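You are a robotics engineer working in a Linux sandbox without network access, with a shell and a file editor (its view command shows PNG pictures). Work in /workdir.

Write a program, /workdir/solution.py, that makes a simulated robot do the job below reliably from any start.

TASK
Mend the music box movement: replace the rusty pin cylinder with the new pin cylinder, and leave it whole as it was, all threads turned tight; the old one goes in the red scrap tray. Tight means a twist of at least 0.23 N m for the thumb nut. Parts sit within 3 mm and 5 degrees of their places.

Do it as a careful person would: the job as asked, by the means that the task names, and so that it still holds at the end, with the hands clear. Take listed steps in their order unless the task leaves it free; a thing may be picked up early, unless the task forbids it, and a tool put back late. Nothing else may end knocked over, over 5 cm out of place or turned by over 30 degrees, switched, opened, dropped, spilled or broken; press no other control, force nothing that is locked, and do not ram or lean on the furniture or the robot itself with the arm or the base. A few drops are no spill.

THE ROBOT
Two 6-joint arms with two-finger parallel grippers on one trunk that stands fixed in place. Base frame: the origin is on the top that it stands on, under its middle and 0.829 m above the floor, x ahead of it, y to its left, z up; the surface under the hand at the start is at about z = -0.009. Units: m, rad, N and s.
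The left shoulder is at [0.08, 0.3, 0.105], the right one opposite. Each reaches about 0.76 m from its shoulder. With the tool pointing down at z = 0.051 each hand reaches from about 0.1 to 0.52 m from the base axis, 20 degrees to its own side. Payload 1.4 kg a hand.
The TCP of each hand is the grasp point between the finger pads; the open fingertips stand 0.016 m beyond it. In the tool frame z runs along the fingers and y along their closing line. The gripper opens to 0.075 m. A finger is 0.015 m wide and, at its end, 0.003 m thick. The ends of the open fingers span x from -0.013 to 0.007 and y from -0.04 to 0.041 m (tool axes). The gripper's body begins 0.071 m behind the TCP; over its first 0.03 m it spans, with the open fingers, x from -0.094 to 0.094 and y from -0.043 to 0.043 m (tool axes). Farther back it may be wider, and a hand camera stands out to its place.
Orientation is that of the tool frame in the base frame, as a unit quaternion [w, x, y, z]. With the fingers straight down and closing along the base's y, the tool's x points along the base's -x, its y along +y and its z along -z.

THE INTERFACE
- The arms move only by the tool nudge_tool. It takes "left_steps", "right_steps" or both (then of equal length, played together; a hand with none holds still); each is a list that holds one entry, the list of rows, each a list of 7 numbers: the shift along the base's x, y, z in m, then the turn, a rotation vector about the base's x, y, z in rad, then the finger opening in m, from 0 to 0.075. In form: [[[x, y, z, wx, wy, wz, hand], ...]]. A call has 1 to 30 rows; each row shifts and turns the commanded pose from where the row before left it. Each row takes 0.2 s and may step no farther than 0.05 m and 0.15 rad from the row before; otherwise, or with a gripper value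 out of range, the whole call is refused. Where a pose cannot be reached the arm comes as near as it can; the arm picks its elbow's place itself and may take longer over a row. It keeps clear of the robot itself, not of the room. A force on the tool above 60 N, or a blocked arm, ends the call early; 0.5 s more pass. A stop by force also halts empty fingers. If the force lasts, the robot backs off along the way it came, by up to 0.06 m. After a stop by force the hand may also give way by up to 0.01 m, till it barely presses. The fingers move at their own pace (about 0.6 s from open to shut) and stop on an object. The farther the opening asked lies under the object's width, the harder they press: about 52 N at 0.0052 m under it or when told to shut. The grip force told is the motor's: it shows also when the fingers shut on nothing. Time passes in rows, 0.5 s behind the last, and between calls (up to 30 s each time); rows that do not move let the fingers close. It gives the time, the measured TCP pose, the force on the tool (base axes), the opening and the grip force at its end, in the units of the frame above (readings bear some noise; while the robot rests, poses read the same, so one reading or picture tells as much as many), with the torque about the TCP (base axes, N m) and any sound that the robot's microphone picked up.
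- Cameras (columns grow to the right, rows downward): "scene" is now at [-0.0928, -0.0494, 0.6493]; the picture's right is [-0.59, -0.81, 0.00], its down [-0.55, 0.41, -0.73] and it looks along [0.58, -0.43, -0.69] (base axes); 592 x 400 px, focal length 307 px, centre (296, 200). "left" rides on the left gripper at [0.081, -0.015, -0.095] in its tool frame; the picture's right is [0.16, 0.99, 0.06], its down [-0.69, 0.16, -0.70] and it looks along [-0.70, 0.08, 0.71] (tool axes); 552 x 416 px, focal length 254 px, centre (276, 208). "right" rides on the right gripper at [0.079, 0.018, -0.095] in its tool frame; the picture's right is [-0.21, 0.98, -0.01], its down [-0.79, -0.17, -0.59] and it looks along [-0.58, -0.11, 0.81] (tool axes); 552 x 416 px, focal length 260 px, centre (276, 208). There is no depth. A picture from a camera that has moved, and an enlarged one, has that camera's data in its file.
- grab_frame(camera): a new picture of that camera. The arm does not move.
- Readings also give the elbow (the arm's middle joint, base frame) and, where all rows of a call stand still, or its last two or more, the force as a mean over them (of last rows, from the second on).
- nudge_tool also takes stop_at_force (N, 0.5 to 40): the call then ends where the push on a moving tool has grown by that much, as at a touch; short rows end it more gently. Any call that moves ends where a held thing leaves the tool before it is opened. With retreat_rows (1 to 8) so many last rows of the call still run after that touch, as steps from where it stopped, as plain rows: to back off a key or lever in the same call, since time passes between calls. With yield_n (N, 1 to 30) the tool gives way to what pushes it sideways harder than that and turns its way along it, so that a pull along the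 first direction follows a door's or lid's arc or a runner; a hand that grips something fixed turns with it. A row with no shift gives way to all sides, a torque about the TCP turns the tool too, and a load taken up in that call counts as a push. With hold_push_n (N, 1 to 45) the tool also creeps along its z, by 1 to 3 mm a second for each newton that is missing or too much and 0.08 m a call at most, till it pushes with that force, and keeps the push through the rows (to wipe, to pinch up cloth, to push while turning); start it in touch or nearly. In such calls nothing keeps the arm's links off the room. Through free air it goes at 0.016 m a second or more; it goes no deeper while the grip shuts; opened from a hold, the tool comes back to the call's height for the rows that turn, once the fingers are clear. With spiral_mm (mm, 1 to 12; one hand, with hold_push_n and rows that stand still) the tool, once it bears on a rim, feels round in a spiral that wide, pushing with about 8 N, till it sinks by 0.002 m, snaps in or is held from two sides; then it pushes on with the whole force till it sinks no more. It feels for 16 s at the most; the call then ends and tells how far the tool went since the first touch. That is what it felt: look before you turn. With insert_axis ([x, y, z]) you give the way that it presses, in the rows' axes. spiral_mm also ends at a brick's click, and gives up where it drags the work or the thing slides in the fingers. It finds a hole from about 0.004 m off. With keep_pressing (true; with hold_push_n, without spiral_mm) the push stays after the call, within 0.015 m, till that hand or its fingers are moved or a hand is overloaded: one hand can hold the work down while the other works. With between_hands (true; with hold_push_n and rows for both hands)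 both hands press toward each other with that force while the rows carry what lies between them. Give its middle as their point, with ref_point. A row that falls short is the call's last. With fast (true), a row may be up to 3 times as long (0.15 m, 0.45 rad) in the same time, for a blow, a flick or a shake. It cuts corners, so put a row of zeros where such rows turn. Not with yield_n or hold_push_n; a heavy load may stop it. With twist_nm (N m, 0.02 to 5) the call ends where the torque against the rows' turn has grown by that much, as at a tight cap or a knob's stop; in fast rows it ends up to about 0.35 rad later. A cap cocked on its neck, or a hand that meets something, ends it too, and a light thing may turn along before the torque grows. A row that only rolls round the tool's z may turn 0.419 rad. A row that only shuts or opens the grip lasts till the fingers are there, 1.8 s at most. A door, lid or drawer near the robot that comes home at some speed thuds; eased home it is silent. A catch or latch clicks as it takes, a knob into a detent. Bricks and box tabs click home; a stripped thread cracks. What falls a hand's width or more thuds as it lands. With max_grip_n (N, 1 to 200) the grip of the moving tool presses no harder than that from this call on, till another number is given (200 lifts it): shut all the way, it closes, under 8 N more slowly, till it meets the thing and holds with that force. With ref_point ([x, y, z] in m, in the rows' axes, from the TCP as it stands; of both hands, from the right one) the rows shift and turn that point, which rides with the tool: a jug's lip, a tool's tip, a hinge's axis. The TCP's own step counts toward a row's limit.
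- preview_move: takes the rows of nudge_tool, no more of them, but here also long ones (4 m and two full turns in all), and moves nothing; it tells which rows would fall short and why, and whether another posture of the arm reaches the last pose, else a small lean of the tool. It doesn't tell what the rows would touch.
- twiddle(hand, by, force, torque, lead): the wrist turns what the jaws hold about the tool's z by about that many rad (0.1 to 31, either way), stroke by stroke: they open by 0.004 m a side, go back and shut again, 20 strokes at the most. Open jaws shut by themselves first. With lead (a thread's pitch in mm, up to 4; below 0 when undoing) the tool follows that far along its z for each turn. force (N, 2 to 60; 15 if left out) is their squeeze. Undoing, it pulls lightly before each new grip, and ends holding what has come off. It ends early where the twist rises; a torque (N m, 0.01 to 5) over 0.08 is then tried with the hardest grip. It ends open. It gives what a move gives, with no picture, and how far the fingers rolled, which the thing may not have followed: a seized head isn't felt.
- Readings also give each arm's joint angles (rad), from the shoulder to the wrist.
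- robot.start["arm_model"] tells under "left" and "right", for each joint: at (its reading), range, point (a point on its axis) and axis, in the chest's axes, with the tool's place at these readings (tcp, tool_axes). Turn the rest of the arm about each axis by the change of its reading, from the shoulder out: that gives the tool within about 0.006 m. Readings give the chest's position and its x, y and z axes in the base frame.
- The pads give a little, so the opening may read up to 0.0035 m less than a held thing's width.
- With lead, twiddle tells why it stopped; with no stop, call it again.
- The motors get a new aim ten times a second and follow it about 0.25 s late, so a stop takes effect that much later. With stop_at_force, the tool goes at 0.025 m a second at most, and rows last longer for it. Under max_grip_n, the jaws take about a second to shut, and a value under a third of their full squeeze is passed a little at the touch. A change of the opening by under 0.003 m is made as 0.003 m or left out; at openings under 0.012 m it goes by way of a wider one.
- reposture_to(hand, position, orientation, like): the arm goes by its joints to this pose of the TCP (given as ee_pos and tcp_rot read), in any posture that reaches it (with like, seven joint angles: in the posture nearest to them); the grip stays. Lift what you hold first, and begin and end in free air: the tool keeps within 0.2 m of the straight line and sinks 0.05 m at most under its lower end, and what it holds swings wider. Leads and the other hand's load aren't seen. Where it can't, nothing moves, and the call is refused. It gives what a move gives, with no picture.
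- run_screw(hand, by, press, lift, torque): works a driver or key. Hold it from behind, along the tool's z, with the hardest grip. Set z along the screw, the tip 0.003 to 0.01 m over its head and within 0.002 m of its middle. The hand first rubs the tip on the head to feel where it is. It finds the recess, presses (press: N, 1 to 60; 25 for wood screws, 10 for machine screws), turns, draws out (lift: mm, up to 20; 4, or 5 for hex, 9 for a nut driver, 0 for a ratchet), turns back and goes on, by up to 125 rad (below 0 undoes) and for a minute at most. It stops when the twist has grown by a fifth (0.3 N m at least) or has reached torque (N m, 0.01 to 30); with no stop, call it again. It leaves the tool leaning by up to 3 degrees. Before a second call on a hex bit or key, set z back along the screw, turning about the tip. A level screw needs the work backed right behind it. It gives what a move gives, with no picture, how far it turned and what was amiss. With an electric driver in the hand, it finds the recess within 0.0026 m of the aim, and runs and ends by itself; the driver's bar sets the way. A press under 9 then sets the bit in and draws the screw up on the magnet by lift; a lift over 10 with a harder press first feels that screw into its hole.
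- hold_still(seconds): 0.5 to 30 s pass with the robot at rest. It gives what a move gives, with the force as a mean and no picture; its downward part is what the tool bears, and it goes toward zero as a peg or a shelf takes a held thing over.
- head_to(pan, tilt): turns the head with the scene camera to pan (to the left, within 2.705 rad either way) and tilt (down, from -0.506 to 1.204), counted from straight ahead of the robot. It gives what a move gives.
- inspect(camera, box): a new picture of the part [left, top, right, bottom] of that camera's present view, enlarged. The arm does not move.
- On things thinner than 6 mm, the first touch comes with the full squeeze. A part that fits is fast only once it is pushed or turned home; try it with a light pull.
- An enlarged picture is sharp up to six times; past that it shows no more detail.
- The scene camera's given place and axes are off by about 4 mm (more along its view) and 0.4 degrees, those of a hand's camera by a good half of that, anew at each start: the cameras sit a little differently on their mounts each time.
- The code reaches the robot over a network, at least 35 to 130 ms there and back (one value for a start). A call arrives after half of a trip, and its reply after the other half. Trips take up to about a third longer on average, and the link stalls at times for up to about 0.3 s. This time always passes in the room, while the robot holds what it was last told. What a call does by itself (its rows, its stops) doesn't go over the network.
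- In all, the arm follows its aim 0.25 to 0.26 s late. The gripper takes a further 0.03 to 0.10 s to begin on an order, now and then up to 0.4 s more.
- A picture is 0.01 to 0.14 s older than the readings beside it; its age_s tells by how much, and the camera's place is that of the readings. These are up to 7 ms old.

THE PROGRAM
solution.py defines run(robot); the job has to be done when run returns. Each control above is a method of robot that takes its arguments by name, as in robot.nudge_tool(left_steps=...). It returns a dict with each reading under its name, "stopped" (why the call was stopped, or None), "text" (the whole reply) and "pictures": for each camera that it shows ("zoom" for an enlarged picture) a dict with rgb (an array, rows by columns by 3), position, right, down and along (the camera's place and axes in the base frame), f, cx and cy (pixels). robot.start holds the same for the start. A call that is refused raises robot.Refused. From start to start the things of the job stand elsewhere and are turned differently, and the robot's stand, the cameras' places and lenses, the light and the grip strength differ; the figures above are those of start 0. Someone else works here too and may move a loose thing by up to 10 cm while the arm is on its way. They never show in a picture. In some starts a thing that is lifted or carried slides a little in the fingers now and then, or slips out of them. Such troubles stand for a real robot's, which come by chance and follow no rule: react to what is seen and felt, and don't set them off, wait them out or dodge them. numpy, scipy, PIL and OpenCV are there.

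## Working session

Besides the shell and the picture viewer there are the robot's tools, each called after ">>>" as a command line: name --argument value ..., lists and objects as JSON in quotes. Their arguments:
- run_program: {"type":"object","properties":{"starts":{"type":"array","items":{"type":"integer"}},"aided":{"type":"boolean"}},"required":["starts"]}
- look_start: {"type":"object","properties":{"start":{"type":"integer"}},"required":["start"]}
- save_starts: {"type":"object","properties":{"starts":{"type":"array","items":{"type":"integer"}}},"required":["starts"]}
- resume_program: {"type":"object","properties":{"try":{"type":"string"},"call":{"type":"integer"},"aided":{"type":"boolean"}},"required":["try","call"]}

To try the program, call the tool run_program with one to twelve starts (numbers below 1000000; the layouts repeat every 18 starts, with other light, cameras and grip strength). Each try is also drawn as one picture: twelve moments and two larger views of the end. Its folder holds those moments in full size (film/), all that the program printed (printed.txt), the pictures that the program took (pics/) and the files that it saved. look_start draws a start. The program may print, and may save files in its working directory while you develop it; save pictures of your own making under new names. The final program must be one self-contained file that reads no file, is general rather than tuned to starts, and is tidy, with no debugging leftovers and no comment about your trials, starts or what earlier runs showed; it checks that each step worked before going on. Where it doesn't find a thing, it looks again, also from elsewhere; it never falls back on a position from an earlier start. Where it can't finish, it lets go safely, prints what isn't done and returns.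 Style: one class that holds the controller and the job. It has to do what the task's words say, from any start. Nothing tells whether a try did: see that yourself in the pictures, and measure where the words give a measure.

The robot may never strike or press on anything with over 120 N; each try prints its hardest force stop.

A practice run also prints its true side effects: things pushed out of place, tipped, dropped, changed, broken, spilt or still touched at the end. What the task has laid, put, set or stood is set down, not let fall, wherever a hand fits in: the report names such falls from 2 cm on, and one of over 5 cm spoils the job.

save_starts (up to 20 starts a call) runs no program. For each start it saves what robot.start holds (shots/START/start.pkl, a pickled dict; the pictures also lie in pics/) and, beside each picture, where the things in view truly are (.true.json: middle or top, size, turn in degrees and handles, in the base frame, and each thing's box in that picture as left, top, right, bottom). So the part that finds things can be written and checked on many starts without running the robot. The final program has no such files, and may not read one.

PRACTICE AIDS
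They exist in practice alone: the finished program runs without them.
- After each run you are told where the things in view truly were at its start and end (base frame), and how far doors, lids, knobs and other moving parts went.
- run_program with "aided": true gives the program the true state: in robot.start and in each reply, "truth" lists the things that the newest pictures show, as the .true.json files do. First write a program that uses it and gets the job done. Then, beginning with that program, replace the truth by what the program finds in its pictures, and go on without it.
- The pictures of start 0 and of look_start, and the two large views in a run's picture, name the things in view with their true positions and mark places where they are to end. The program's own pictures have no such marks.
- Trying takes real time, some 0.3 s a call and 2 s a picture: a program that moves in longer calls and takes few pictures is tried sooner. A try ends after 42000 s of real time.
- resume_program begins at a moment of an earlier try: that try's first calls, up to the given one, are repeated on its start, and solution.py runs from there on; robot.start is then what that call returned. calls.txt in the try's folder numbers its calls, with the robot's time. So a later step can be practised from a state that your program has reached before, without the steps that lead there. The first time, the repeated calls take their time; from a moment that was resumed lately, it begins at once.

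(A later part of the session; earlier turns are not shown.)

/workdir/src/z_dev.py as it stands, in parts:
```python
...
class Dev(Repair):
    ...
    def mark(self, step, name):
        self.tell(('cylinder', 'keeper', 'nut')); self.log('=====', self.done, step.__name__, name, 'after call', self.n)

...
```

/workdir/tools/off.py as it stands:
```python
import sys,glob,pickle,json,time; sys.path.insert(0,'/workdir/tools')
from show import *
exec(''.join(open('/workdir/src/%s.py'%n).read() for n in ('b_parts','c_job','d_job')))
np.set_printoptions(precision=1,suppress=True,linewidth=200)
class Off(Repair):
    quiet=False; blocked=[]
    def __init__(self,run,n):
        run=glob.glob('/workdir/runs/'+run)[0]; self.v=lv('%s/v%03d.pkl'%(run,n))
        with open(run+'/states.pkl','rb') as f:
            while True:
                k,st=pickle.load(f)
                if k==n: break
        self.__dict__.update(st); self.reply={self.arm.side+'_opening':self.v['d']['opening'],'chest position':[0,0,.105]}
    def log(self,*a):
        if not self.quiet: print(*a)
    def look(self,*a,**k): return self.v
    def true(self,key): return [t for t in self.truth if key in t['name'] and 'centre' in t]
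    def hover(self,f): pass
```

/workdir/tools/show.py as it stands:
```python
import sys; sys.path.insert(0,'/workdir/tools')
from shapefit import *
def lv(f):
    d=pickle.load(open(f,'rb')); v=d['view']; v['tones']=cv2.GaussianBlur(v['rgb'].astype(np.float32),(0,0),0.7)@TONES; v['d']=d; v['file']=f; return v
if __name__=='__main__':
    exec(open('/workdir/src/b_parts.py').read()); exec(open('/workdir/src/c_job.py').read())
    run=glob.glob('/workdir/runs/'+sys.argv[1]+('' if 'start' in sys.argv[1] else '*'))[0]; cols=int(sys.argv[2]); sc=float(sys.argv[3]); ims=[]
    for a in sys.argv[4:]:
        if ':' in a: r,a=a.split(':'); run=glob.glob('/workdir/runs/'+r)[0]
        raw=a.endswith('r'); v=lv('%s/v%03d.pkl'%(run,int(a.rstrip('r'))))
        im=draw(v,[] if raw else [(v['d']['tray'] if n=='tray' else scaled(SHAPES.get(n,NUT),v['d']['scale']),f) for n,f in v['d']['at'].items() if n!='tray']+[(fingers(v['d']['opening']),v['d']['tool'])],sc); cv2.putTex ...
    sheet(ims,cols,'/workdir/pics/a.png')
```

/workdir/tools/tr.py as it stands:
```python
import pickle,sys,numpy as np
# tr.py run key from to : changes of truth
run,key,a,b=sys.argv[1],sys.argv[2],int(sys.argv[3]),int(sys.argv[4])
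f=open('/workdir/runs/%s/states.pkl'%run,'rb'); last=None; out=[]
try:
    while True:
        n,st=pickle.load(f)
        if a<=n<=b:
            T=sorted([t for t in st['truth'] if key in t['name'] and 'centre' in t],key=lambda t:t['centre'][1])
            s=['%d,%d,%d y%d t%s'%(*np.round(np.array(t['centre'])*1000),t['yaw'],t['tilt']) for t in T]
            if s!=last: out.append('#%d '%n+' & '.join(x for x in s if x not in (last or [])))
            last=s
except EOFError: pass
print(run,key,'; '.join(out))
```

>>> run_program --starts '[74,70,81,82,83,84]' --aided true

```text
start 74: the program ran to its end; ended at 559 s after 284 calls; force stops 0; side effects: none; picture: runs/048_start74/film.png
truly, at the start (base frame, m): new pin cylinder middle [0.383, -0.37, 0.021], turned -86.0 degrees; bearing keeper middle [0.35, -0.187, 0.055], turned -99.0 degrees; thumb nut middle [0.351, -0.123, 0.056], turned -99.0 degrees; thumb nut middle [0.331, -0.248, 0.057], turned 146.0 degrees; rusty pin cylinder middle [0.341, -0.185, 0.042], turned -99.0 degrees; red scrap tray top [0.287, -0.375, 0.002], turned -86.0 degrees; hair dryer switch middle [0.323, 0.26, 0.038], turned to -0.0 degrees (shut 0.0, open 50.0); roller heater lid middle [0.498, 0.225, 0.092], turned to -0.0 degrees (shut 0.0, open 95.0); hot roller middle [0.326, 0.317, 0.021], turned 94.0 degrees; repair board middle [0.326, -0.254, 0.008], turned -86.0 degrees; cleaner start button middle [0.393, 0.413, 0.016], slid to -0.0 (shut 0.0, open 0.003); nail lamp button middle [0.557, -0.261, 0.1], slid to -0.0 (shut 0.0, open 0.003); roller heater middle [0.499, 0.226, 0.026], turned -86.0 degrees; hair dryer middle [0.309, 0.226, 0.027], turned -86.0 degrees; music box movement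 middle [0.335, -0.184, 0.03], turned -99.0 degrees; hair dryer cord middle [0.535, 0.375, 0.046]
truly, at the end (base frame, m): new pin cylinder middle [0.383, -0.371, 0.021], turned -86.0 degrees; bearing keeper middle [0.301, -0.18, 0.024], turned -92.0 degrees; thumb nut middle [0.278, -0.089, 0.005], turned 173.0 degrees; thumb nut middle [0.252, -0.254, 0.005], turned 94.0 degrees; rusty pin cylinder middle [0.341, -0.187, 0.042], turned -100.0 degrees; red scrap tray top [0.287, -0.375, 0.002], turned -86.0 degrees; hair dryer switch middle [0.323, 0.26, 0.038], turned to -0.0 degrees (shut 0.0, open 50.0); roller heater lid middle [0.498, 0.225, 0.092], turned to -0.0 degrees (shut 0.0, open 95.0); hot roller middle [0.326, 0.317, 0.021], turned 94.0 degrees; repair board middle [0.326, -0.255, 0.008], turned -86.0 degrees; cleaner start button middle [0.393, 0.413, 0.016], slid to -0.0 (shut 0.0, open 0.003); music box movement middle [0.336, -0.186, 0.03], turned -99.0 degrees; red scrap tray middle [0.287, -0.375, 0.006], turned -86.0 degrees; roller heater middle [0.499, 0.226, 0.026], turned -86.0 degrees; hair dryer middle [0.309, 0.226, 0.027], turned -86.0 degrees; hair dryer cord middle [0.535, 0.375, 0.046]
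truly, parts that move: hair dryer switch turns from 0 (shut) to 50 (open) degrees: -0 at the start, -0 to -0 on the way, -0 at the end; roller heater lid turns from 0 (shut) to 95 (open) degrees: -0 at the start, -0 to -0 on the way, -0 at the end; cleaner start button slides from 0 (shut) to 3 (open) mm: -0 at the start, -0 to -0 on the way, -0 at the end; nail lamp button slides from 0 (shut) to 3 (open) mm: -0 at the start, -0 to -0 on the way, -0 at the end; roller heater switch turns from 0 (shut) to 50 (open) degrees: -0 at the start, -0 to -0 on the way, -0 at the end; curling wand switch turns from 0 (shut) to 50 (open) degrees: -0 at the start, -0 to -0 on the way, -0 at the end; wax heat dial turns from 0 (shut) to 140 (open) degrees: 0 at the start, 0 to 0 on the way, 0 at the end
SKIP 2 keeper the keeper keeps getting away

start 70: the program ran to its end; ended at 692 s after 356 calls; force stops 0; side effects: none; picture: runs/048_start70/film.png
truly, at the start (base frame, m): new pin cylinder middle [0.42, -0.215, 0.025], turned -79.0 degrees; bearing keeper middle [0.387, -0.003, 0.058], turned -86.0 degrees; thumb nut middle [0.373, 0.057, 0.06], turned -60.0 degrees; thumb nut middle [0.383, -0.065, 0.059], turned 19.0 degrees; rusty pin cylinder middle [0.378, -0.004, 0.045], turned -86.0 degrees; red scrap tray top [0.328, -0.23, 0.007], turned -79.0 degrees; roller heater switch middle [0.415, 0.3, 0.023], turned to -0.0 degrees (shut 0.0, open 50.0); roller heater lid middle [0.469, 0.387, 0.097], turned to -0.0 degrees (shut 0.0, open 95.0); curling wand switch middle [0.366, -0.392, 0.04], turned to -0.0 degrees (shut 0.0, open 50.0); red scrap tray middle [0.328, -0.23, 0.01], turned -79.0 degrees; roller heater middle [0.47,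 0.387, 0.03], turned -79.0 degrees; hair dryer switch middle [0.292, 0.401, 0.043], turned to -0.0 degrees (shut 0.0, open 50.0); wax heat dial middle [0.417, 0.147, 0.035], turned to 0.0 degrees (shut 0.0, open 140.0); wax warmer middle [0.503, 0.164, 0.033], turned -79.0 degrees; hair dryer middle [0.281, 0.366, 0.031], turned -79.0 degrees; rechargeable cell middle [0.497, -0.4, 0.004], turned -75.0 degrees
truly, at the end (base frame, m): new pin cylinder middle [0.42, -0.215, 0.025], turned -79.0 degrees; bearing keeper middle [0.267, -0.011, 0.007], turned -93.0 degrees; thumb nut middle [0.256, -0.03, 0.009], turned -172.0 degrees; thumb nut middle [0.306, -0.123, 0.009], turned -53.0 degrees; rusty pin cylinder middle [0.378, -0.003, 0.045], turned -85.0 degrees; red scrap tray top [0.328, -0.23, 0.007], turned -79.0 degrees; roller heater switch middle [0.415, 0.3, 0.023], turned to -0.0 degrees (shut 0.0, open 50.0); hair dryer switch middle [0.292, 0.401, 0.043], turned to -0.0 degrees (shut 0.0, open 50.0); red scrap tray middle [0.328, -0.23, 0.01], turned -79.0 degrees; hair dryer middle [0.281, 0.366, 0.031], turned -79.0 degrees; curling wand switch middle [0.366, -0.392, 0.04], turned to -0.0 degrees (shut 0.0, open 50.0); roller heater lid middle [0.469, 0.387, 0.097], turned to -0.0 degrees (shut 0.0, open 95.0); wax heat dial middle [0.417, 0.147, 0.035], turned to 0.0 degrees (shut 0.0, open 140.0); hot roller middle [0.288, 0.459, 0.025], turned 101.0 degrees; roller heater middle [0.47, 0.387, 0.03], turned -79.0 degrees; curling wand middle [0.39, -0.489, 0.014], turned -79.0 degrees
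truly, parts that move: roller heater switch turns from 0 (shut) to 50 (open) degrees: -0 at the start, -0 to -0 on the way, -0 at the end; roller heater lid turns from 0 (shut) to 95 (open) degrees: -0 at the start, -0 to -0 on the way, -0 at the end; curling wand switch turns from 0 (shut) to 50 (open) degrees: -0 at the start, -0 to -0 on the way, -0 at the end; hair dryer switch turns from 0 (shut) to 50 (open) degrees: -0 at the start, -0 to -0 on the way, -0 at the end; wax heat dial turns from 0 (shut) to 140 (open) degrees: 0 at the start, 0 to 0 on the way, 0 at the end; nail lamp button slides from 0 (shut) to 3 (open) mm: -0 at the start, -0 to -0 on the way, -0 at the end; sprung minus contact slides from 0 (shut) to 4 (open) mm: -0 at the start, -0 to -0 on the way, -0 at the end
SKIP 2 keeper the keeper keeps getting away

start 81: the program ran to its end; ended at 934 s after 493 calls; force stops 0; side effects: none; picture: runs/048_start81/film.png
truly, at the start (base frame, m): new pin cylinder middle [0.381, -0.374, 0.026], turned -86.0 degrees; bearing keeper middle [0.369, -0.173, 0.06], turned -86.0 degrees; thumb nut middle [0.356, -0.111, 0.063], turned -55.0 degrees; thumb nut middle [0.364, -0.237, 0.062], turned 139.0 degrees; rusty pin cylinder middle [0.36, -0.174, 0.046], turned -86.0 degrees; red scrap tray top [0.285, -0.378, 0.007], turned -86.0 degrees; hair dryer switch middle [0.326, 0.256, 0.043], turned to -0.0 degrees (shut 0.0, open 50.0); hot roller middle [0.33, 0.314, 0.025], turned 94.0 degrees; roller heater lid middle [0.501, 0.22, 0.097], turned to -0.0 degrees (shut 0.0, open 95.0); repair board middle [0.324, -0.258, 0.013], turned -86.0 degrees; cleaner start button middle [0.397, 0.409, 0.02], slid to -0.0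 (shut 0.0, open 0.003); hair dryer middle [0.312, 0.222, 0.031], turned -86.0 degrees; nail lamp button middle [0.556, -0.267, 0.104], slid to -0.0 (shut 0.0, open 0.003); roller heater middle [0.502, 0.22, 0.03], turned -86.0 degrees; music box movement middle [0.355, -0.174, 0.034], turned -86.0 degrees; hair dryer cord middle [0.539, 0.369, 0.051]
truly, at the end (base frame, m): new pin cylinder middle [0.381, -0.374, 0.026], turned -86.0 degrees; bearing keeper middle [0.321, -0.171, 0.028], turned -91.0 degrees; thumb nut middle [0.284, -0.267, 0.009], turned -2.0 degrees; thumb nut middle [0.249, -0.185, 0.009], turned 82.0 degrees; rusty pin cylinder middle [0.361, -0.174, 0.046], turned -87.0 degrees; music box movement middle [0.355, -0.175, 0.034], turned -87.0 degrees; hair dryer switch middle [0.326, 0.256, 0.043], turned to -0.0 degrees (shut 0.0, open 50.0); hot roller middle [0.33, 0.314, 0.025], turned 94.0 degrees; repair board middle [0.325, -0.258, 0.013], turned -86.0 degrees; roller heater lid middle [0.501, 0.22, 0.097], turned to -0.0 degrees (shut 0.0, open 95.0); cleaner start button middle [0.397, 0.409, 0.02], slid to -0.0 (shut 0.0, open 0.003); hair dryer middle [0.312, 0.222, 0.031], turned -86.0 degrees; roller heater middle [0.502, 0.22, 0.03], turned -86.0 degrees; hair dryer cord middle [0.539, 0.369, 0.051]; ultrasonic cleaner lid middle [0.466, 0.463, 0.095], turned to -0.0 degrees (shut 0.0, open 100.0); roller heater switch middle [0.437, 0.141, 0.023], turned to -0.0 degrees (shut 0.0, open 50.0)
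truly, parts that move: hair dryer switch turns from 0 (shut) to 50 (open) degrees: -0 at the start, -0 to -0 on the way, -0 at the end; roller heater lid turns from 0 (shut) to 95 (open) degrees: -0 at the start, -0 to -0 on the way, -0 at the end; cleaner start button slides from 0 (shut) to 3 (open) mm: -0 at the start, -0 to -0 on the way, -0 at the end; nail lamp button slides from 0 (shut) to 3 (open) mm: -0 at the start, -0 to -0 on the way, -0 at the end; ultrasonic cleaner lid turns from 0 (shut) to 100 (open) degrees: -0 at the start, -0 to -0 on the way, -0 at the end; wax heat dial turns from 0 (shut) to 140 (open) degrees: 0 at the start, 0 to 0 on the way, 0 at the end; roller heater switch turns from 0 (shut) to 50 (open) degrees: -0 at the start, -0 to -0 on the way, -0 at the end
SKIP 5 keeper the keeper keeps getting away

start 82: the program ran to its end; ended at 621 s after 316 calls; force stops 0; side effects: none; picture: runs/048_start82/film.png
truly, at the start (base frame, m): new pin cylinder middle [0.391, -0.331, 0.03], turned -83.0 degrees; bearing keeper middle [0.377, -0.137, 0.065], turned -77.0 degrees; thumb nut middle [0.354, -0.076, 0.068], turned 161.0 degrees; thumb nut middle [0.382, -0.203, 0.066], turned -77.0 degrees; rusty pin cylinder middle [0.368, -0.139, 0.051], turned -77.0 degrees; red scrap tray top [0.292, -0.341, 0.011], turned -83.0 degrees; roller heater lid middle [0.473, 0.273, 0.1], turned to -0.0 degrees (shut 0.0, open 95.0); hair dryer switch middle [0.297, 0.299, 0.046], turned to -0.0 degrees (shut 0.0, open 50.0); roller heater middle [0.474, 0.273, 0.034], turned -83.0 degrees; roller heater switch middle [0.414, 0.19, 0.027], turned to -0.0 degrees (shut 0.0, open 50.0); hot roller middle [0.297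, 0.356, 0.029], turned 97.0 degrees; repair board middle [0.326, -0.215, 0.016], turned -83.0 degrees; red scrap tray middle [0.292, -0.341, 0.015], turned -83.0 degrees; hair dryer middle [0.284, 0.264, 0.034], turned -83.0 degrees; nail lamp button middle [0.557, -0.21, 0.108], slid to -0.0 (shut 0.0, open 0.003); hair dryer cord middle [0.502, 0.424, 0.054]
truly, at the end (base frame, m): new pin cylinder middle [0.391, -0.332, 0.03], turned -83.0 degrees; bearing keeper middle [0.305, -0.142, 0.017], turned -100.0 degrees; thumb nut middle [0.294, -0.231, 0.013], turned -143.0 degrees; thumb nut middle [0.243, -0.151, 0.013], turned -123.0 degrees; rusty pin cylinder middle [0.368, -0.14, 0.051], turned -78.0 degrees; red scrap tray top [0.292, -0.341, 0.011], turned -83.0 degrees; roller heater lid middle [0.473, 0.273, 0.1], turned to -0.0 degrees (shut 0.0, open 95.0); hair dryer switch middle [0.297, 0.299, 0.046], turned to -0.0 degrees (shut 0.0, open 50.0); roller heater middle [0.474, 0.273, 0.034], turned -83.0 degrees; red scrap tray middle [0.292, -0.341, 0.015], turned -83.0 degrees; roller heater switch middle [0.414, 0.19, 0.027], turned to -0.0 degrees (shut 0.0, open 50.0); hot roller middle [0.297, 0.356, 0.029], turned 97.0 degrees; repair board middle [0.326, -0.215, 0.016], turned -83.0 degrees; hair dryer middle [0.284, 0.264, 0.034], turned -83.0 degrees; hair dryer cord middle [0.502, 0.424, 0.054]; cleaner start button middle [0.358, 0.455, 0.024], slid to -0.0 (shut 0.0, open 0.003)
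truly, parts that move: roller heater lid turns from 0 (shut) to 95 (open) degrees: -0 at the start, -0 to -0 on the way, -0 at the end; hair dryer switch turns from 0 (shut) to 50 (open) degrees: -0 at the start, -0 to -0 on the way, -0 at the end; roller heater switch turns from 0 (shut) to 50 (open) degrees: -0 at the start, -0 to -0 on the way, -0 at the end; nail lamp button slides from 0 (shut) to 3 (open) mm: -0 at the start, -0 to -0 on the way, -0 at the end; cleaner start button slides from 0 (shut) to 3 (open) mm: -0 at the start, -0 to -0 on the way, -0 at the end; wax heat dial turns from 0 (shut) to 140 (open) degrees: 0 at the start, 0 to 0 on the way, 0 at the end
SKIP 3 keeper the keeper keeps getting away

start 83: the program ran to its end; ended at 729 s after 331 calls; force stops 0; side effects: none; picture: runs/048_start83/film.png
truly, at the start (base frame, m): new pin cylinder middle [0.389, -0.275, 0.014], turned -176.0 degrees; bearing keeper middle [0.381, -0.091, 0.057], turned -95.0 degrees; thumb nut middle [0.378, -0.029, 0.059], turned 129.0 degrees; thumb nut middle [0.366, -0.151, 0.058], turned -95.0 degrees; rusty pin cylinder middle [0.372, -0.09, 0.044], turned -95.0 degrees; red scrap tray top [0.277, -0.292, 0.007], turned -91.0 degrees; hair dryer switch middle [0.368, 0.333, 0.043], turned to -0.0 degrees (shut 0.0, open 50.0); hair dryer middle [0.35, 0.3, 0.031], turned -91.0 degrees; hot roller middle [0.376, 0.39, 0.025], turned 89.0 degrees; roller heater lid middle [0.539, 0.283, 0.097], turned to -0.0 degrees (shut 0.0, open 95.0); roller heater switch middle [0.468, 0.209, 0.023], turned to -0.0 degrees (shut 0.0, open 50.0); red scrap tray middle [0.277, -0.292, 0.011], turned -91.0 degrees; roller heater middle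 [0.54, 0.283, 0.03], turned -91.0 degrees; nail lamp button middle [0.554, -0.207, 0.104], slid to -0.0 (shut 0.0, open 0.003); repair board middle [0.324, -0.18, 0.012], turned -91.0 degrees; curling wand cord middle [0.547, -0.379, 0.044]
truly, at the end (base frame, m): new pin cylinder middle [0.389, -0.275, 0.014], turned -176.0 degrees; bearing keeper middle [0.418, -0.129, 0.034], turned -143.0 degrees; thumb nut middle [0.253, -0.077, 0.009], turned 28.0 degrees; thumb nut middle [0.255, -0.184, 0.009], turned -179.0 degrees; rusty pin cylinder middle [0.371, -0.091, 0.044], turned -95.0 degrees; red scrap tray top [0.277, -0.292, 0.007], turned -91.0 degrees; hair dryer switch middle [0.368, 0.333, 0.043], turned to -0.0 degrees (shut 0.0, open 50.0); hair dryer middle [0.35, 0.3, 0.031], turned -91.0 degrees; hot roller middle [0.376, 0.39, 0.025], turned 89.0 degrees; red scrap tray middle [0.277, -0.292, 0.011], turned -91.0 degrees; roller heater lid middle [0.539, 0.283, 0.097], turned to -0.0 degrees (shut 0.0, open 95.0); roller heater switch middle [0.468, 0.209, 0.023], turned to -0.0 degrees (shut 0.0, open 50.0); roller heater middle [0.54, 0.283, 0.03], turned -91.0 degrees; repair board middle [0.325, -0.18, 0.012], turned -91.0 degrees; curling wand switch middle [0.281, -0.459, 0.04], turned to -0.0 degrees (shut 0.0, open 50.0); cleaner start button middle [0.451, 0.479, 0.02], slid to -0.0 (shut 0.0, open 0.003)
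truly, parts that move: hair dryer switch turns from 0 (shut) to 50 (open) degrees: -0 at the start, -0 to -0 on the way, -0 at the end; roller heater lid turns from 0 (shut) to 95 (open) degrees: -0 at the start, -0 to -0 on the way, -0 at the end; roller heater switch turns from 0 (shut) to 50 (open) degrees: -0 at the start, -0 to -0 on the way, -0 at the end; nail lamp button slides from 0 (shut) to 3 (open) mm: -0 at the start, -0 to -0 on the way, -0 at the end; wax heat dial turns from 0 (shut) to 140 (open) degrees: 0 at the start, 0 to 0 on the way, 0 at the end; cleaner start button slides from 0 (shut) to 3 (open) mm: -0 at the start, -0 to -0 on the way, -0 at the end; curling wand switch turns from 0 (shut) to 50 (open) degrees: -0 at the start, -0 to -0 on the way, -0 at the end; sprung minus contact slides from 0 (shut) to 4 (open) mm: -0 at the start, -0 to -0 on the way, -0 at the end
SKIP 4 keeper no hand can take the keeper

start 84: the program ran to its end; ended at 855 s after 479 calls; force stops 0; side effects: none; picture: runs/048_start84/film.png
truly, at the start (base frame, m): new pin cylinder middle [0.343, -0.371, 0.029], turned -95.0 degrees; bearing keeper middle [0.375, -0.146, 0.063], turned -99.0 degrees; thumb nut middle [0.376, -0.082, 0.064], turned -99.0 degrees; thumb nut middle [0.357, -0.207, 0.065], turned -14.0 degrees; rusty pin cylinder middle [0.366, -0.145, 0.049], turned -99.0 degrees; red scrap tray top [0.247, -0.359, 0.009], turned -95.0 degrees; hair dryer switch middle [0.389, 0.261, 0.045], turned to -0.0 degrees (shut 0.0, open 50.0); hot roller middle [0.402, 0.317, 0.028], turned 85.0 degrees; hair dryer middle [0.369, 0.23, 0.034], turned -95.0 degrees; nail lamp button middle [0.533, -0.292, 0.107],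 slid to -0.0 (shut 0.0, open 0.003); repair board middle [0.306, -0.246, 0.015], turned -95.0 degrees; nail lamp middle [0.518, -0.235, 0.05], turned -95.0 degrees; roller heater lid middle [0.556, 0.198, 0.099], turned to -0.0 degrees (shut 0.0, open 95.0); music box movement middle [0.361, -0.144, 0.037], turned -99.0 degrees; red scrap tray middle [0.247, -0.359, 0.013], turned -95.0 degrees; roller heater switch middle [0.48, 0.129, 0.026], turned to -0.0 degrees (shut 0.0, open 50.0)
truly, at the end (base frame, m): new pin cylinder middle [0.344, -0.371, 0.029], turned -95.0 degrees; bearing keeper middle [0.378, -0.148, 0.063], turned -99.0 degrees; thumb nut middle [0.248, -0.129, 0.012], turned 162.0 degrees; thumb nut middle [0.267, -0.245, 0.012], turned -93.0 degrees; rusty pin cylinder middle [0.368, -0.146, 0.049], turned -99.0 degrees; red scrap tray top [0.248, -0.359, 0.009], turned -95.0 degrees; hair dryer switch middle [0.389, 0.261, 0.045], turned to -0.0 degrees (shut 0.0, open 50.0); hot roller middle [0.402, 0.317, 0.028], turned 85.0 degrees; hair dryer middle [0.369, 0.23, 0.034], turned -95.0 degrees; repair board middle [0.307, -0.247, 0.015], turned -95.0 degrees; red scrap tray middle [0.248, -0.359, 0.013], turned -95.0 degrees; roller heater lid middle [0.556, 0.198, 0.099], turned to -0.0 degrees (shut 0.0, open 95.0); music box movement middle [0.364, -0.145, 0.037], turned -99.0 degrees; roller heater switch middle [0.48, 0.129, 0.026], turned to -0.0 degrees (shut 0.0, open 50.0); roller heater middle [0.557, 0.198, 0.033], turned -95.0 degrees; nail lamp button middle [0.533, -0.292, 0.107], slid to -0.0 (shut 0.0, open 0.003)
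truly, parts that move: hair dryer switch turns from 0 (shut) to 50 (open) degrees: -0 at the start, -0 to -0 on the way, -0 at the end; nail lamp button slides from 0 (shut) to 3 (open) mm: -0 at the start, -0 to -0 on the way, -0 at the end; roller heater lid turns from 0 (shut) to 95 (open) degrees: -0 at the start, -0 to -0 on the way, -0 at the end; roller heater switch turns from 0 (shut) to 50 (open) degrees: -0 at the start, -0 to -0 on the way, -0 at the end; wax heat dial turns from 0 (shut) to 140 (open) degrees: 0 at the start, 0 to 0 on the way, 0 at the end; ultrasonic cleaner lid turns from 0 (shut) to 100 (open) degrees: -0 at the start, -0 to -0 on the way, -0 at the end; curling wand switch turns from 0 (shut) to 50 (open) degrees: -0 at the start, -0 to -0 on the way, -0 at the end; cleaner start button slides from 0 (shut) to 3 (open) mm: -0 at the start, -0 to -0 on the way, -0 at the end
```

```bash
cd /workdir && for s in 74 70 81 82 83 84; do echo "--- $s"; ./dl 048_start$s | grep -v "take_off .* nut" | sed 's/LookupError: the /E:/; s/after call//; s/FOUND keeper/F/; s/TRUE beari/T/; s/keeper//g; s/=====/\n==/' | tr '\n' ' ' | sed 's/ ==/\n==/g' | tr -s ' ' | cut -c1-620; echo; done
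```

```text
--- 74

== 0 take_off 162 DROP 172 [-109.7 12.6 88.6] F 183 [310.8 -185 30.3] tilt 23 T [301 -180 24] y-95 t156; E: slipped out of the fingers F 200 [310 -183.6 29.7] tilt 23 T [301 -180 24] y-95 t156; E: slipped out of the fingers F 215 [310.5 -183.6 29.4] tilt 23 T [301 -180 24] y-95 t156; E: slipped out of the fingers F 230 [310.3 -183.3 29.7] tilt 23 T [301 -180 24] y-94 t156; E: slipped out of the fingers F 245 [310.1 -183.3 30] tilt 23 T [301 -179 24] y-94 t156; E: slipped out of the fingers F 261 [310 -183.1 29.7] tilt 23 T [301 -180 24] y-92 t156; E: slipped out of the fingers F 276 [310.2 -183 29.6] tilt 23 T [3

--- 70

== 0 take_off 212 DROP 223 [-100.8 -7.3 86.8] F 234 [282.6 -17.4 9.9] tilt 28 T [274 -11 7] y-92 t151; E: slipped out of the fingers F 254 [279.6 -16.5 10.2] tilt 28 T [272 -11 7] y-92 t151; E: slipped out of the fingers F 271 [278 -18 9.9] tilt 28 T [271 -11 7] y-92 t151; E: slipped out of the fingers F 292 [277.5 -17.4 9.2] tilt 28 T [271 -11 7] y-92 t151; E: slipped out of the fingers F 311 [277.1 -16.9 10.4] tilt 28 T [270 -11 7] y-93 t151; E: slipped out of the fingers F 329 [274.5 -17 9.9] tilt 28 T [267 -11 7] y-93 t151; E: slipped out of the fingers F 347 [274.2 -17.6 10.7] tilt 28 T [267 -11 7] y-93 t151

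--- 81

== 0 take_off 156 DROP 168 [-103.9 11.5 90.2] F 181 [305.4 -172.3 26.1] tilt 52 T [313 -177 39] y-115 t53; 
== 0 put_in 198 DROP 210 [-82.2 -14.8 87.5] F 217 [243.1 -200.2 4.3] tilt 0 T [263 -203 13] y-86 t0; 
== 0 take_off 249 DROP 260 [-103.3 11.9 88.1] F 269 [273.2 -169.5 9.4] tilt 31 T [286 -172 22] y-86 t31; 
== 0 put_in 286 DROP 294 [0.3 1.8 89.4] F 307 [322.9 -168.4 29.6] tilt 23 T [323 -172 28] y-91 t156; E: slipped out of the fingers F 324 [320 -169.2 29.5] tilt 23 T [323 -172 28] y-91 t156; E: slipped out of the fingers F 341 [321.1 -169.3 30.1] tilt 23 T [323 -172 28] y-91 t156; E: slipped out of the fingers F 379 [320.4 -169.3 29.8] tilt 23 T [323 -172 28] y-91 t156; E: slipped out of the fingers F 396 [321.2 -169.9 29.9] tilt 23 T [323 -172 28] y-91 t156; E: slipped out of the fingers F 434 [320.3 -169.3 29.7] tilt 23 T [323 -172 28] y-91 t156; E:fingers do not get round the F 484 [321.8 -168.4 29.9] tilt 23 T

--- 82

== 0 take_off 164 DROP 174 [-109.6 30.1 86.9] F 189 [330 -138 30.2] tilt 32 T [322 -138 46] y-78 t33; 
== 0 put_in 208 DROP 217 [0.2 2.3 89.7] F 232 [317 -140 19.8] tilt 11 T [298 -141 17] y-94 t168; E: slipped out of the fingers F 247 [321.6 -143.9 6.2] tilt 8 T [298 -141 17] y-94 t168; E: slipped out of the fingers F 261 [321.9 -143.5 6.3] tilt 7 T [298 -141 17] y-94 t168; E: slipped out of the fingers F 275 [322.1 -144.2 8.8] tilt 11 T [298 -141 17] y-93 t168; E: slipped out of the fingers F 289 [326.1 -143.8 6] tilt 7 T [303 -140 17] y-98 t168; E: is not where it was F 303 [327.7 -146 11.7] tilt 13 T [305 -142 17] y-100 t168; E: is not where it was F 312 [326.5 -143.8 11.9] tilt 11 T [305 -142 17] y-100 t168; 

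--- 83

== 0 take_off 163 DROP 172 [-101.5 8.5 87.1] F 179 [277.3 -78.4 3.9] tilt 1 T [278 -79 12] y-95 t0; 
== 0 put_in 197 DROP 205 [-1.3 0.4 92.1] F 246 [262.2 -67.8 3.7] tilt 1 T [264 -70 12] y-104 t0; 
== 0 take_off 271 DROP 279 [-101.6 10.8 88.7] F 300 [380.1 -90.4 63] tilt 26 T [386 -93 66] y-97 t28; E: is not where it was F 329 [459.1 -165.9 18.6] tilt 63 T [418 -129 34] y-143 t45; SKIP no hand can take the 

--- 84

== 0 take_off 177 DROP 187 [-102.4 3.4 86.8] F 194 [272.6 -132.1 3.7] tilt 0 T [283 -133 16] y-99 t0; 
== 0 put_in 212 DROP 221 [-55 -4.3 88.4] F 228 [257 -139.6 4] tilt 0 T [268 -142 16] y-99 t0; 
== 0 take_off 255 DROP 263 [-107 -17.7 87.9] F 270 [277.4 -141.4 3.6] tilt 0 T [288 -142 16] y-96 t0; E:fingers do not get round the F 306 [277 -140.1 3.7] tilt 0 T [288 -142 16] y-96 t0; parking [-48 100] gap 14.0 0 lean 39 yaw -8 parking [-48 100] gap 15.4 1 lean 39 yaw -9 
== 0 put_in 338 DROP 348 [-76.2 -6 89.2] F 355 [267.1 -137.9 3.7] tilt 1 T [278 -140 16] y-99 t0; 
== 0 take_off 386 DROP 394 [-104.9 -9.5 88.1] F 415 [369.5 -142.4 51.3] tilt 0 T [381 -143 63] y-83 t0; 
== 0 put_in 435 DROP 443 [-57.6 -6.2 89.2] F 450 [255.7 -140.4 4] tilt 0 T [267 -143 16] y-98 t0; 
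```

```bash
cd /workdir && ./lgs 048_start83 299 316 140 | sed 's/ hand \[.*//; s/ Mz.*op/ op/'; python3 tools/tr.py 048_start83 keeper 278 330 | cut -c1-500;  ./lgs 048_start84 270 279 140 | sed 's/ hand \[.*//; s/ Mz.*op/ op/'; ls runs/048_start83/v3[01]*.pkl | sed 's/.*\///' | tr '\n' ' '
```

```text
 #299 r=[-14.2 4 0] [0 0 1.6] n3 op70 -> [375.1 -88 111.9] [-1.1 -0.2 34.7] F [3 1 1] op 70.2 0 
#300 ends [0.76 0.43] [380.1 -90.4 63] tilt 26 own 0.77
FOUND keeper 300 [380.1 -90.4 63] tilt 26
TRUE beari [386 -93 66] y-97 t28;
 #301 r=[22.6 -3.5 -11] [1 -4 -41.5] n5 op25 -> [395.4 -88.7 102] [-1.5 -3.6 -6] F [5 3 2] op 28.5 0 
#302 keeper [1.3 -2.4 -0.4] [-0.1 0.1 -0.4] S0.75
 #303 r=[1.2 -2.6 -8.4] [-0.1 0.1 -0.4] n12 op25 -> [397.5 -93.3 94.4] [-1.5 -3.8 -6.8] F [2 2 0] op 24.2 0 
 #304 r=[1.1 -0.9 -21.5] [-0.2 -0.1 0] n12 op25 -> [398.2 -94.3 74.7] [-1.6 -4.2 -6.6] F [0 -1 0] op 24.2 0 
 #305 r=[0.7 -0.3 -0.9] [-0.1 0.1 -0.1] n12 op25 -> [399.5 -95.1 74.7] [-1.9 -4.3 -7] F [4 2 2] op 24.2 0 
#306 keeper [-0.2 1.3 0.1] [0 0 0.1] S0.74
 #307 r=[-0.3 1.5 -0.7] [0 0.1 0.2] n12 op25 -> [399.4 -94.1 72.7] [-1.9 -4 -7] F [0 0 -1] op 24.2 0 
#308 keeper [0.1 5.5 -3] S0.24
LookupError: the keeper is not where it was
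 #309 r=[-44.2 4.4 41.7] [-1.3 4 43.6] n6 op70 -> [356.8 -91.3 113.2] [-1.6 -0.9 36.3] F [0 0 0] op 69.8 0 
#310 movement [-0.9 1.9 0.2] [0.1 -0.1 0.3] S0.73
#311 keeper [-8.9 -0.1 0] [-0.1 0.1 0.3] S0.39*
 #312 r=[21.8 -0.6 0.2] [0.1 -0.1 -2] n3 op70 -> [375 -90 117.6] [-0.9 -1.5 35.3] F [-6 -2 -3] op 69.8 0 
#313 tray 0 []
keeper [-0.6 -0.1 -0.3] [0.1 -0.1 -1.1] S0.14
keeper [-1.1 -1.4 0] [-0.1 -0.1 -7.8] S0.17
keeper [-7.1 0.9 -3.3] [0.3 0.2 -1.8] S0.14
keeper [0 -2.4 -1] [0.2 0 -8] S0.26
 #314 r=[0 0 0] [0 0 0] n3 op70 -> [375 -90 117.7] [-0.9 -1.5 35.3] F [-1 0 0] op 69.8 0 
#315 sighting [395.3 -129.2 53.3] tilt 40 0.37
sighting [334.9 -74.8 10.8] tilt 55 0.21
 #316 r=[-37.8 3.7 0] [0 0 3.8] n4 op70 -> [340.6 -86.9 113.9] [-1.2 -0.7 38.7] F [4 2 4] op 69.8 0 
048_start83 keeper #278 380,-93,81 y-95 t0; #279 386,-93,66 y-97 t28; #307 418,-129,34 y-143 t45
#270 ends [0.73 0.63] [277.4 -141.4 3.6] tilt 0 own 0.74
FOUND keeper 270 [277.4 -141.4 3.6] tilt 0
TRUE beari [288 -142 16] y-96 t0;
 #271 r=[15.2 -2.5 -59.7] [10.6 -41.4 -39.7] n9 op25 -> [293.7 -136 63.3] [-4.6 -40.9 -9.1] F [1 0 2] op 25.0 0 
#272 keeper [0.4 2 1.9] [0.1 -0.3 -0.1] S0.72
 #273 r=[0.4 1.9 -6.1] [0 0 -0.1] n12 op25 -> [294 -134.3 52.7] [-5.2 -41.1 -9.2] F [-1 -3 0] op 25.0 0 
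 #274 r=[0.8 -2.7 -0.8] [-0.2 0.2 -0.3] n12 op25 -> [293.6 -137.9 51.6] [-6 -40.8 -9.8] F [-2 -1 -1] op 25.0 0 
 #275 r=[1 -0.5 -22.2] [0 0 -0.1] n12 op25 -> [296.7 -135.7 35.9] [-5.5 -41.6 -9.8] F [-2 1 5] op 25.0 0 
#276 keeper [0.6 -1.2 0] [0 0 -0.3] S0.65
 #277 r=[1.6 3.6 31.5] [0.6 -0.8 0.3] n2 op25 -> [297 -135.6 56.6] [-5.6 -41.2 -9.6] F [-1 0 -3] op 25.0 0 
 #278 r=[-1.1 -4.9 -9.4] [-0.6 0.8 -0.6] n12 op25 -> [295.8 -139.1 51.7] [-5.9 -40.9 -10.2] F [0 0 0] op 25.0 0 
 #279 r=[0.1 -0.6 -22.2] [-0.2 0.1 -0.1] n12 op25 -> [298 -137.8 36.7] [-6 -41.5 -10.2] F [-2 1 6] op 25.0 0 
v300.pkl v302.pkl v306.pkl v308.pkl v310.pkl v311.pkl v313.pkl v315.pkl v317.pkl v319.pkl 
```

```bash
cd /workdir && python3 tools/show.py 048_start74 3 0.75 183r 048_start70:234r 048_start81:307r 048_start82:232r 048_start84:276 048_start83:306; for s in 74:183 70:234 81:307 82:232; do ./lgs 048_start${s%:*} $((${s#*:}-11)) ${s#*:} | grep -E "sighting|ends" ; done; cat tools/borne.py | head -30
```

```text
#179 sighting [293.3 -182.6 13.8] tilt 48 0.30
sighting [293.3 -182.4 15.4] tilt 47 0.29
#181 sighting [310.4 -184.7 30.1] tilt 22 0.72
#183 ends [0.78 0.4] [310.8 -185 30.3] tilt 23 own 0.76
sighting [288.3 -18.9 5.7] tilt 0 0.50
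#230 ends [0.41 0.39] [289.6 -18.4 5.6] tilt 9 own 0.40
#232 sighting [280.7 -18.7 10.2] tilt 27 0.76
#234 ends [0.77 0.44] [282.6 -17.4 9.9] tilt 28 own 0.78
#301 sighting [325.8 -170.8 38.4] tilt 11 0.45
#303 ends [0.45 0.38] [327.2 -169.4 37.8] tilt 17 own 0.40
sighting [327.6 -174.3 26.2] tilt 7 0.36
#305 sighting [322.5 -168.5 29.7] tilt 22 0.72
#307 ends [0.78 0.41] [322.9 -168.4 29.6] tilt 23 own 0.77
#224 sighting [444.5 -172.8 29.3] tilt 52 0.64
#226 ends [0.39 0.31] [449.3 -172.1 33.2] tilt 60 own 0.39
sighting [413.4 -175.7 70.1] tilt 52 0.63
#228 ends [0.42 0.42] [421.4 -183.1 75.9] tilt 58 own 0.00
#230 sighting [316.5 -141.2 20.8] tilt 9 0.73
#232 ends [0.68 0.34] [317 -140 19.8] tilt 11 own 0.67
import sys; sys.path.insert(0,'/workdir/tools')
from off import *
def borne_im(view,shape,f,others,sc=1):
    p,d=outline(view,shape,f,others); px,nr=across(view,carry(f,p),d@f[:3,:3].T); o,w=nearest_edges(view,px,nr,2)
    b=w*np.exp(-(o/1.5)**2); im=cv2.resize(view['rgb'],None,fx=sc,fy=sc)
    for q,x,ww in zip(px,b,w): cv2.circle(im,tuple(np.int32((q+.5)*sc)),1,(0,255,0) if x>.5 else (0,120,255) if ww>.5 else (255,0,255),-1)
    print(len(p),b.mean().round(2),w.mean().round(2)); return im
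```

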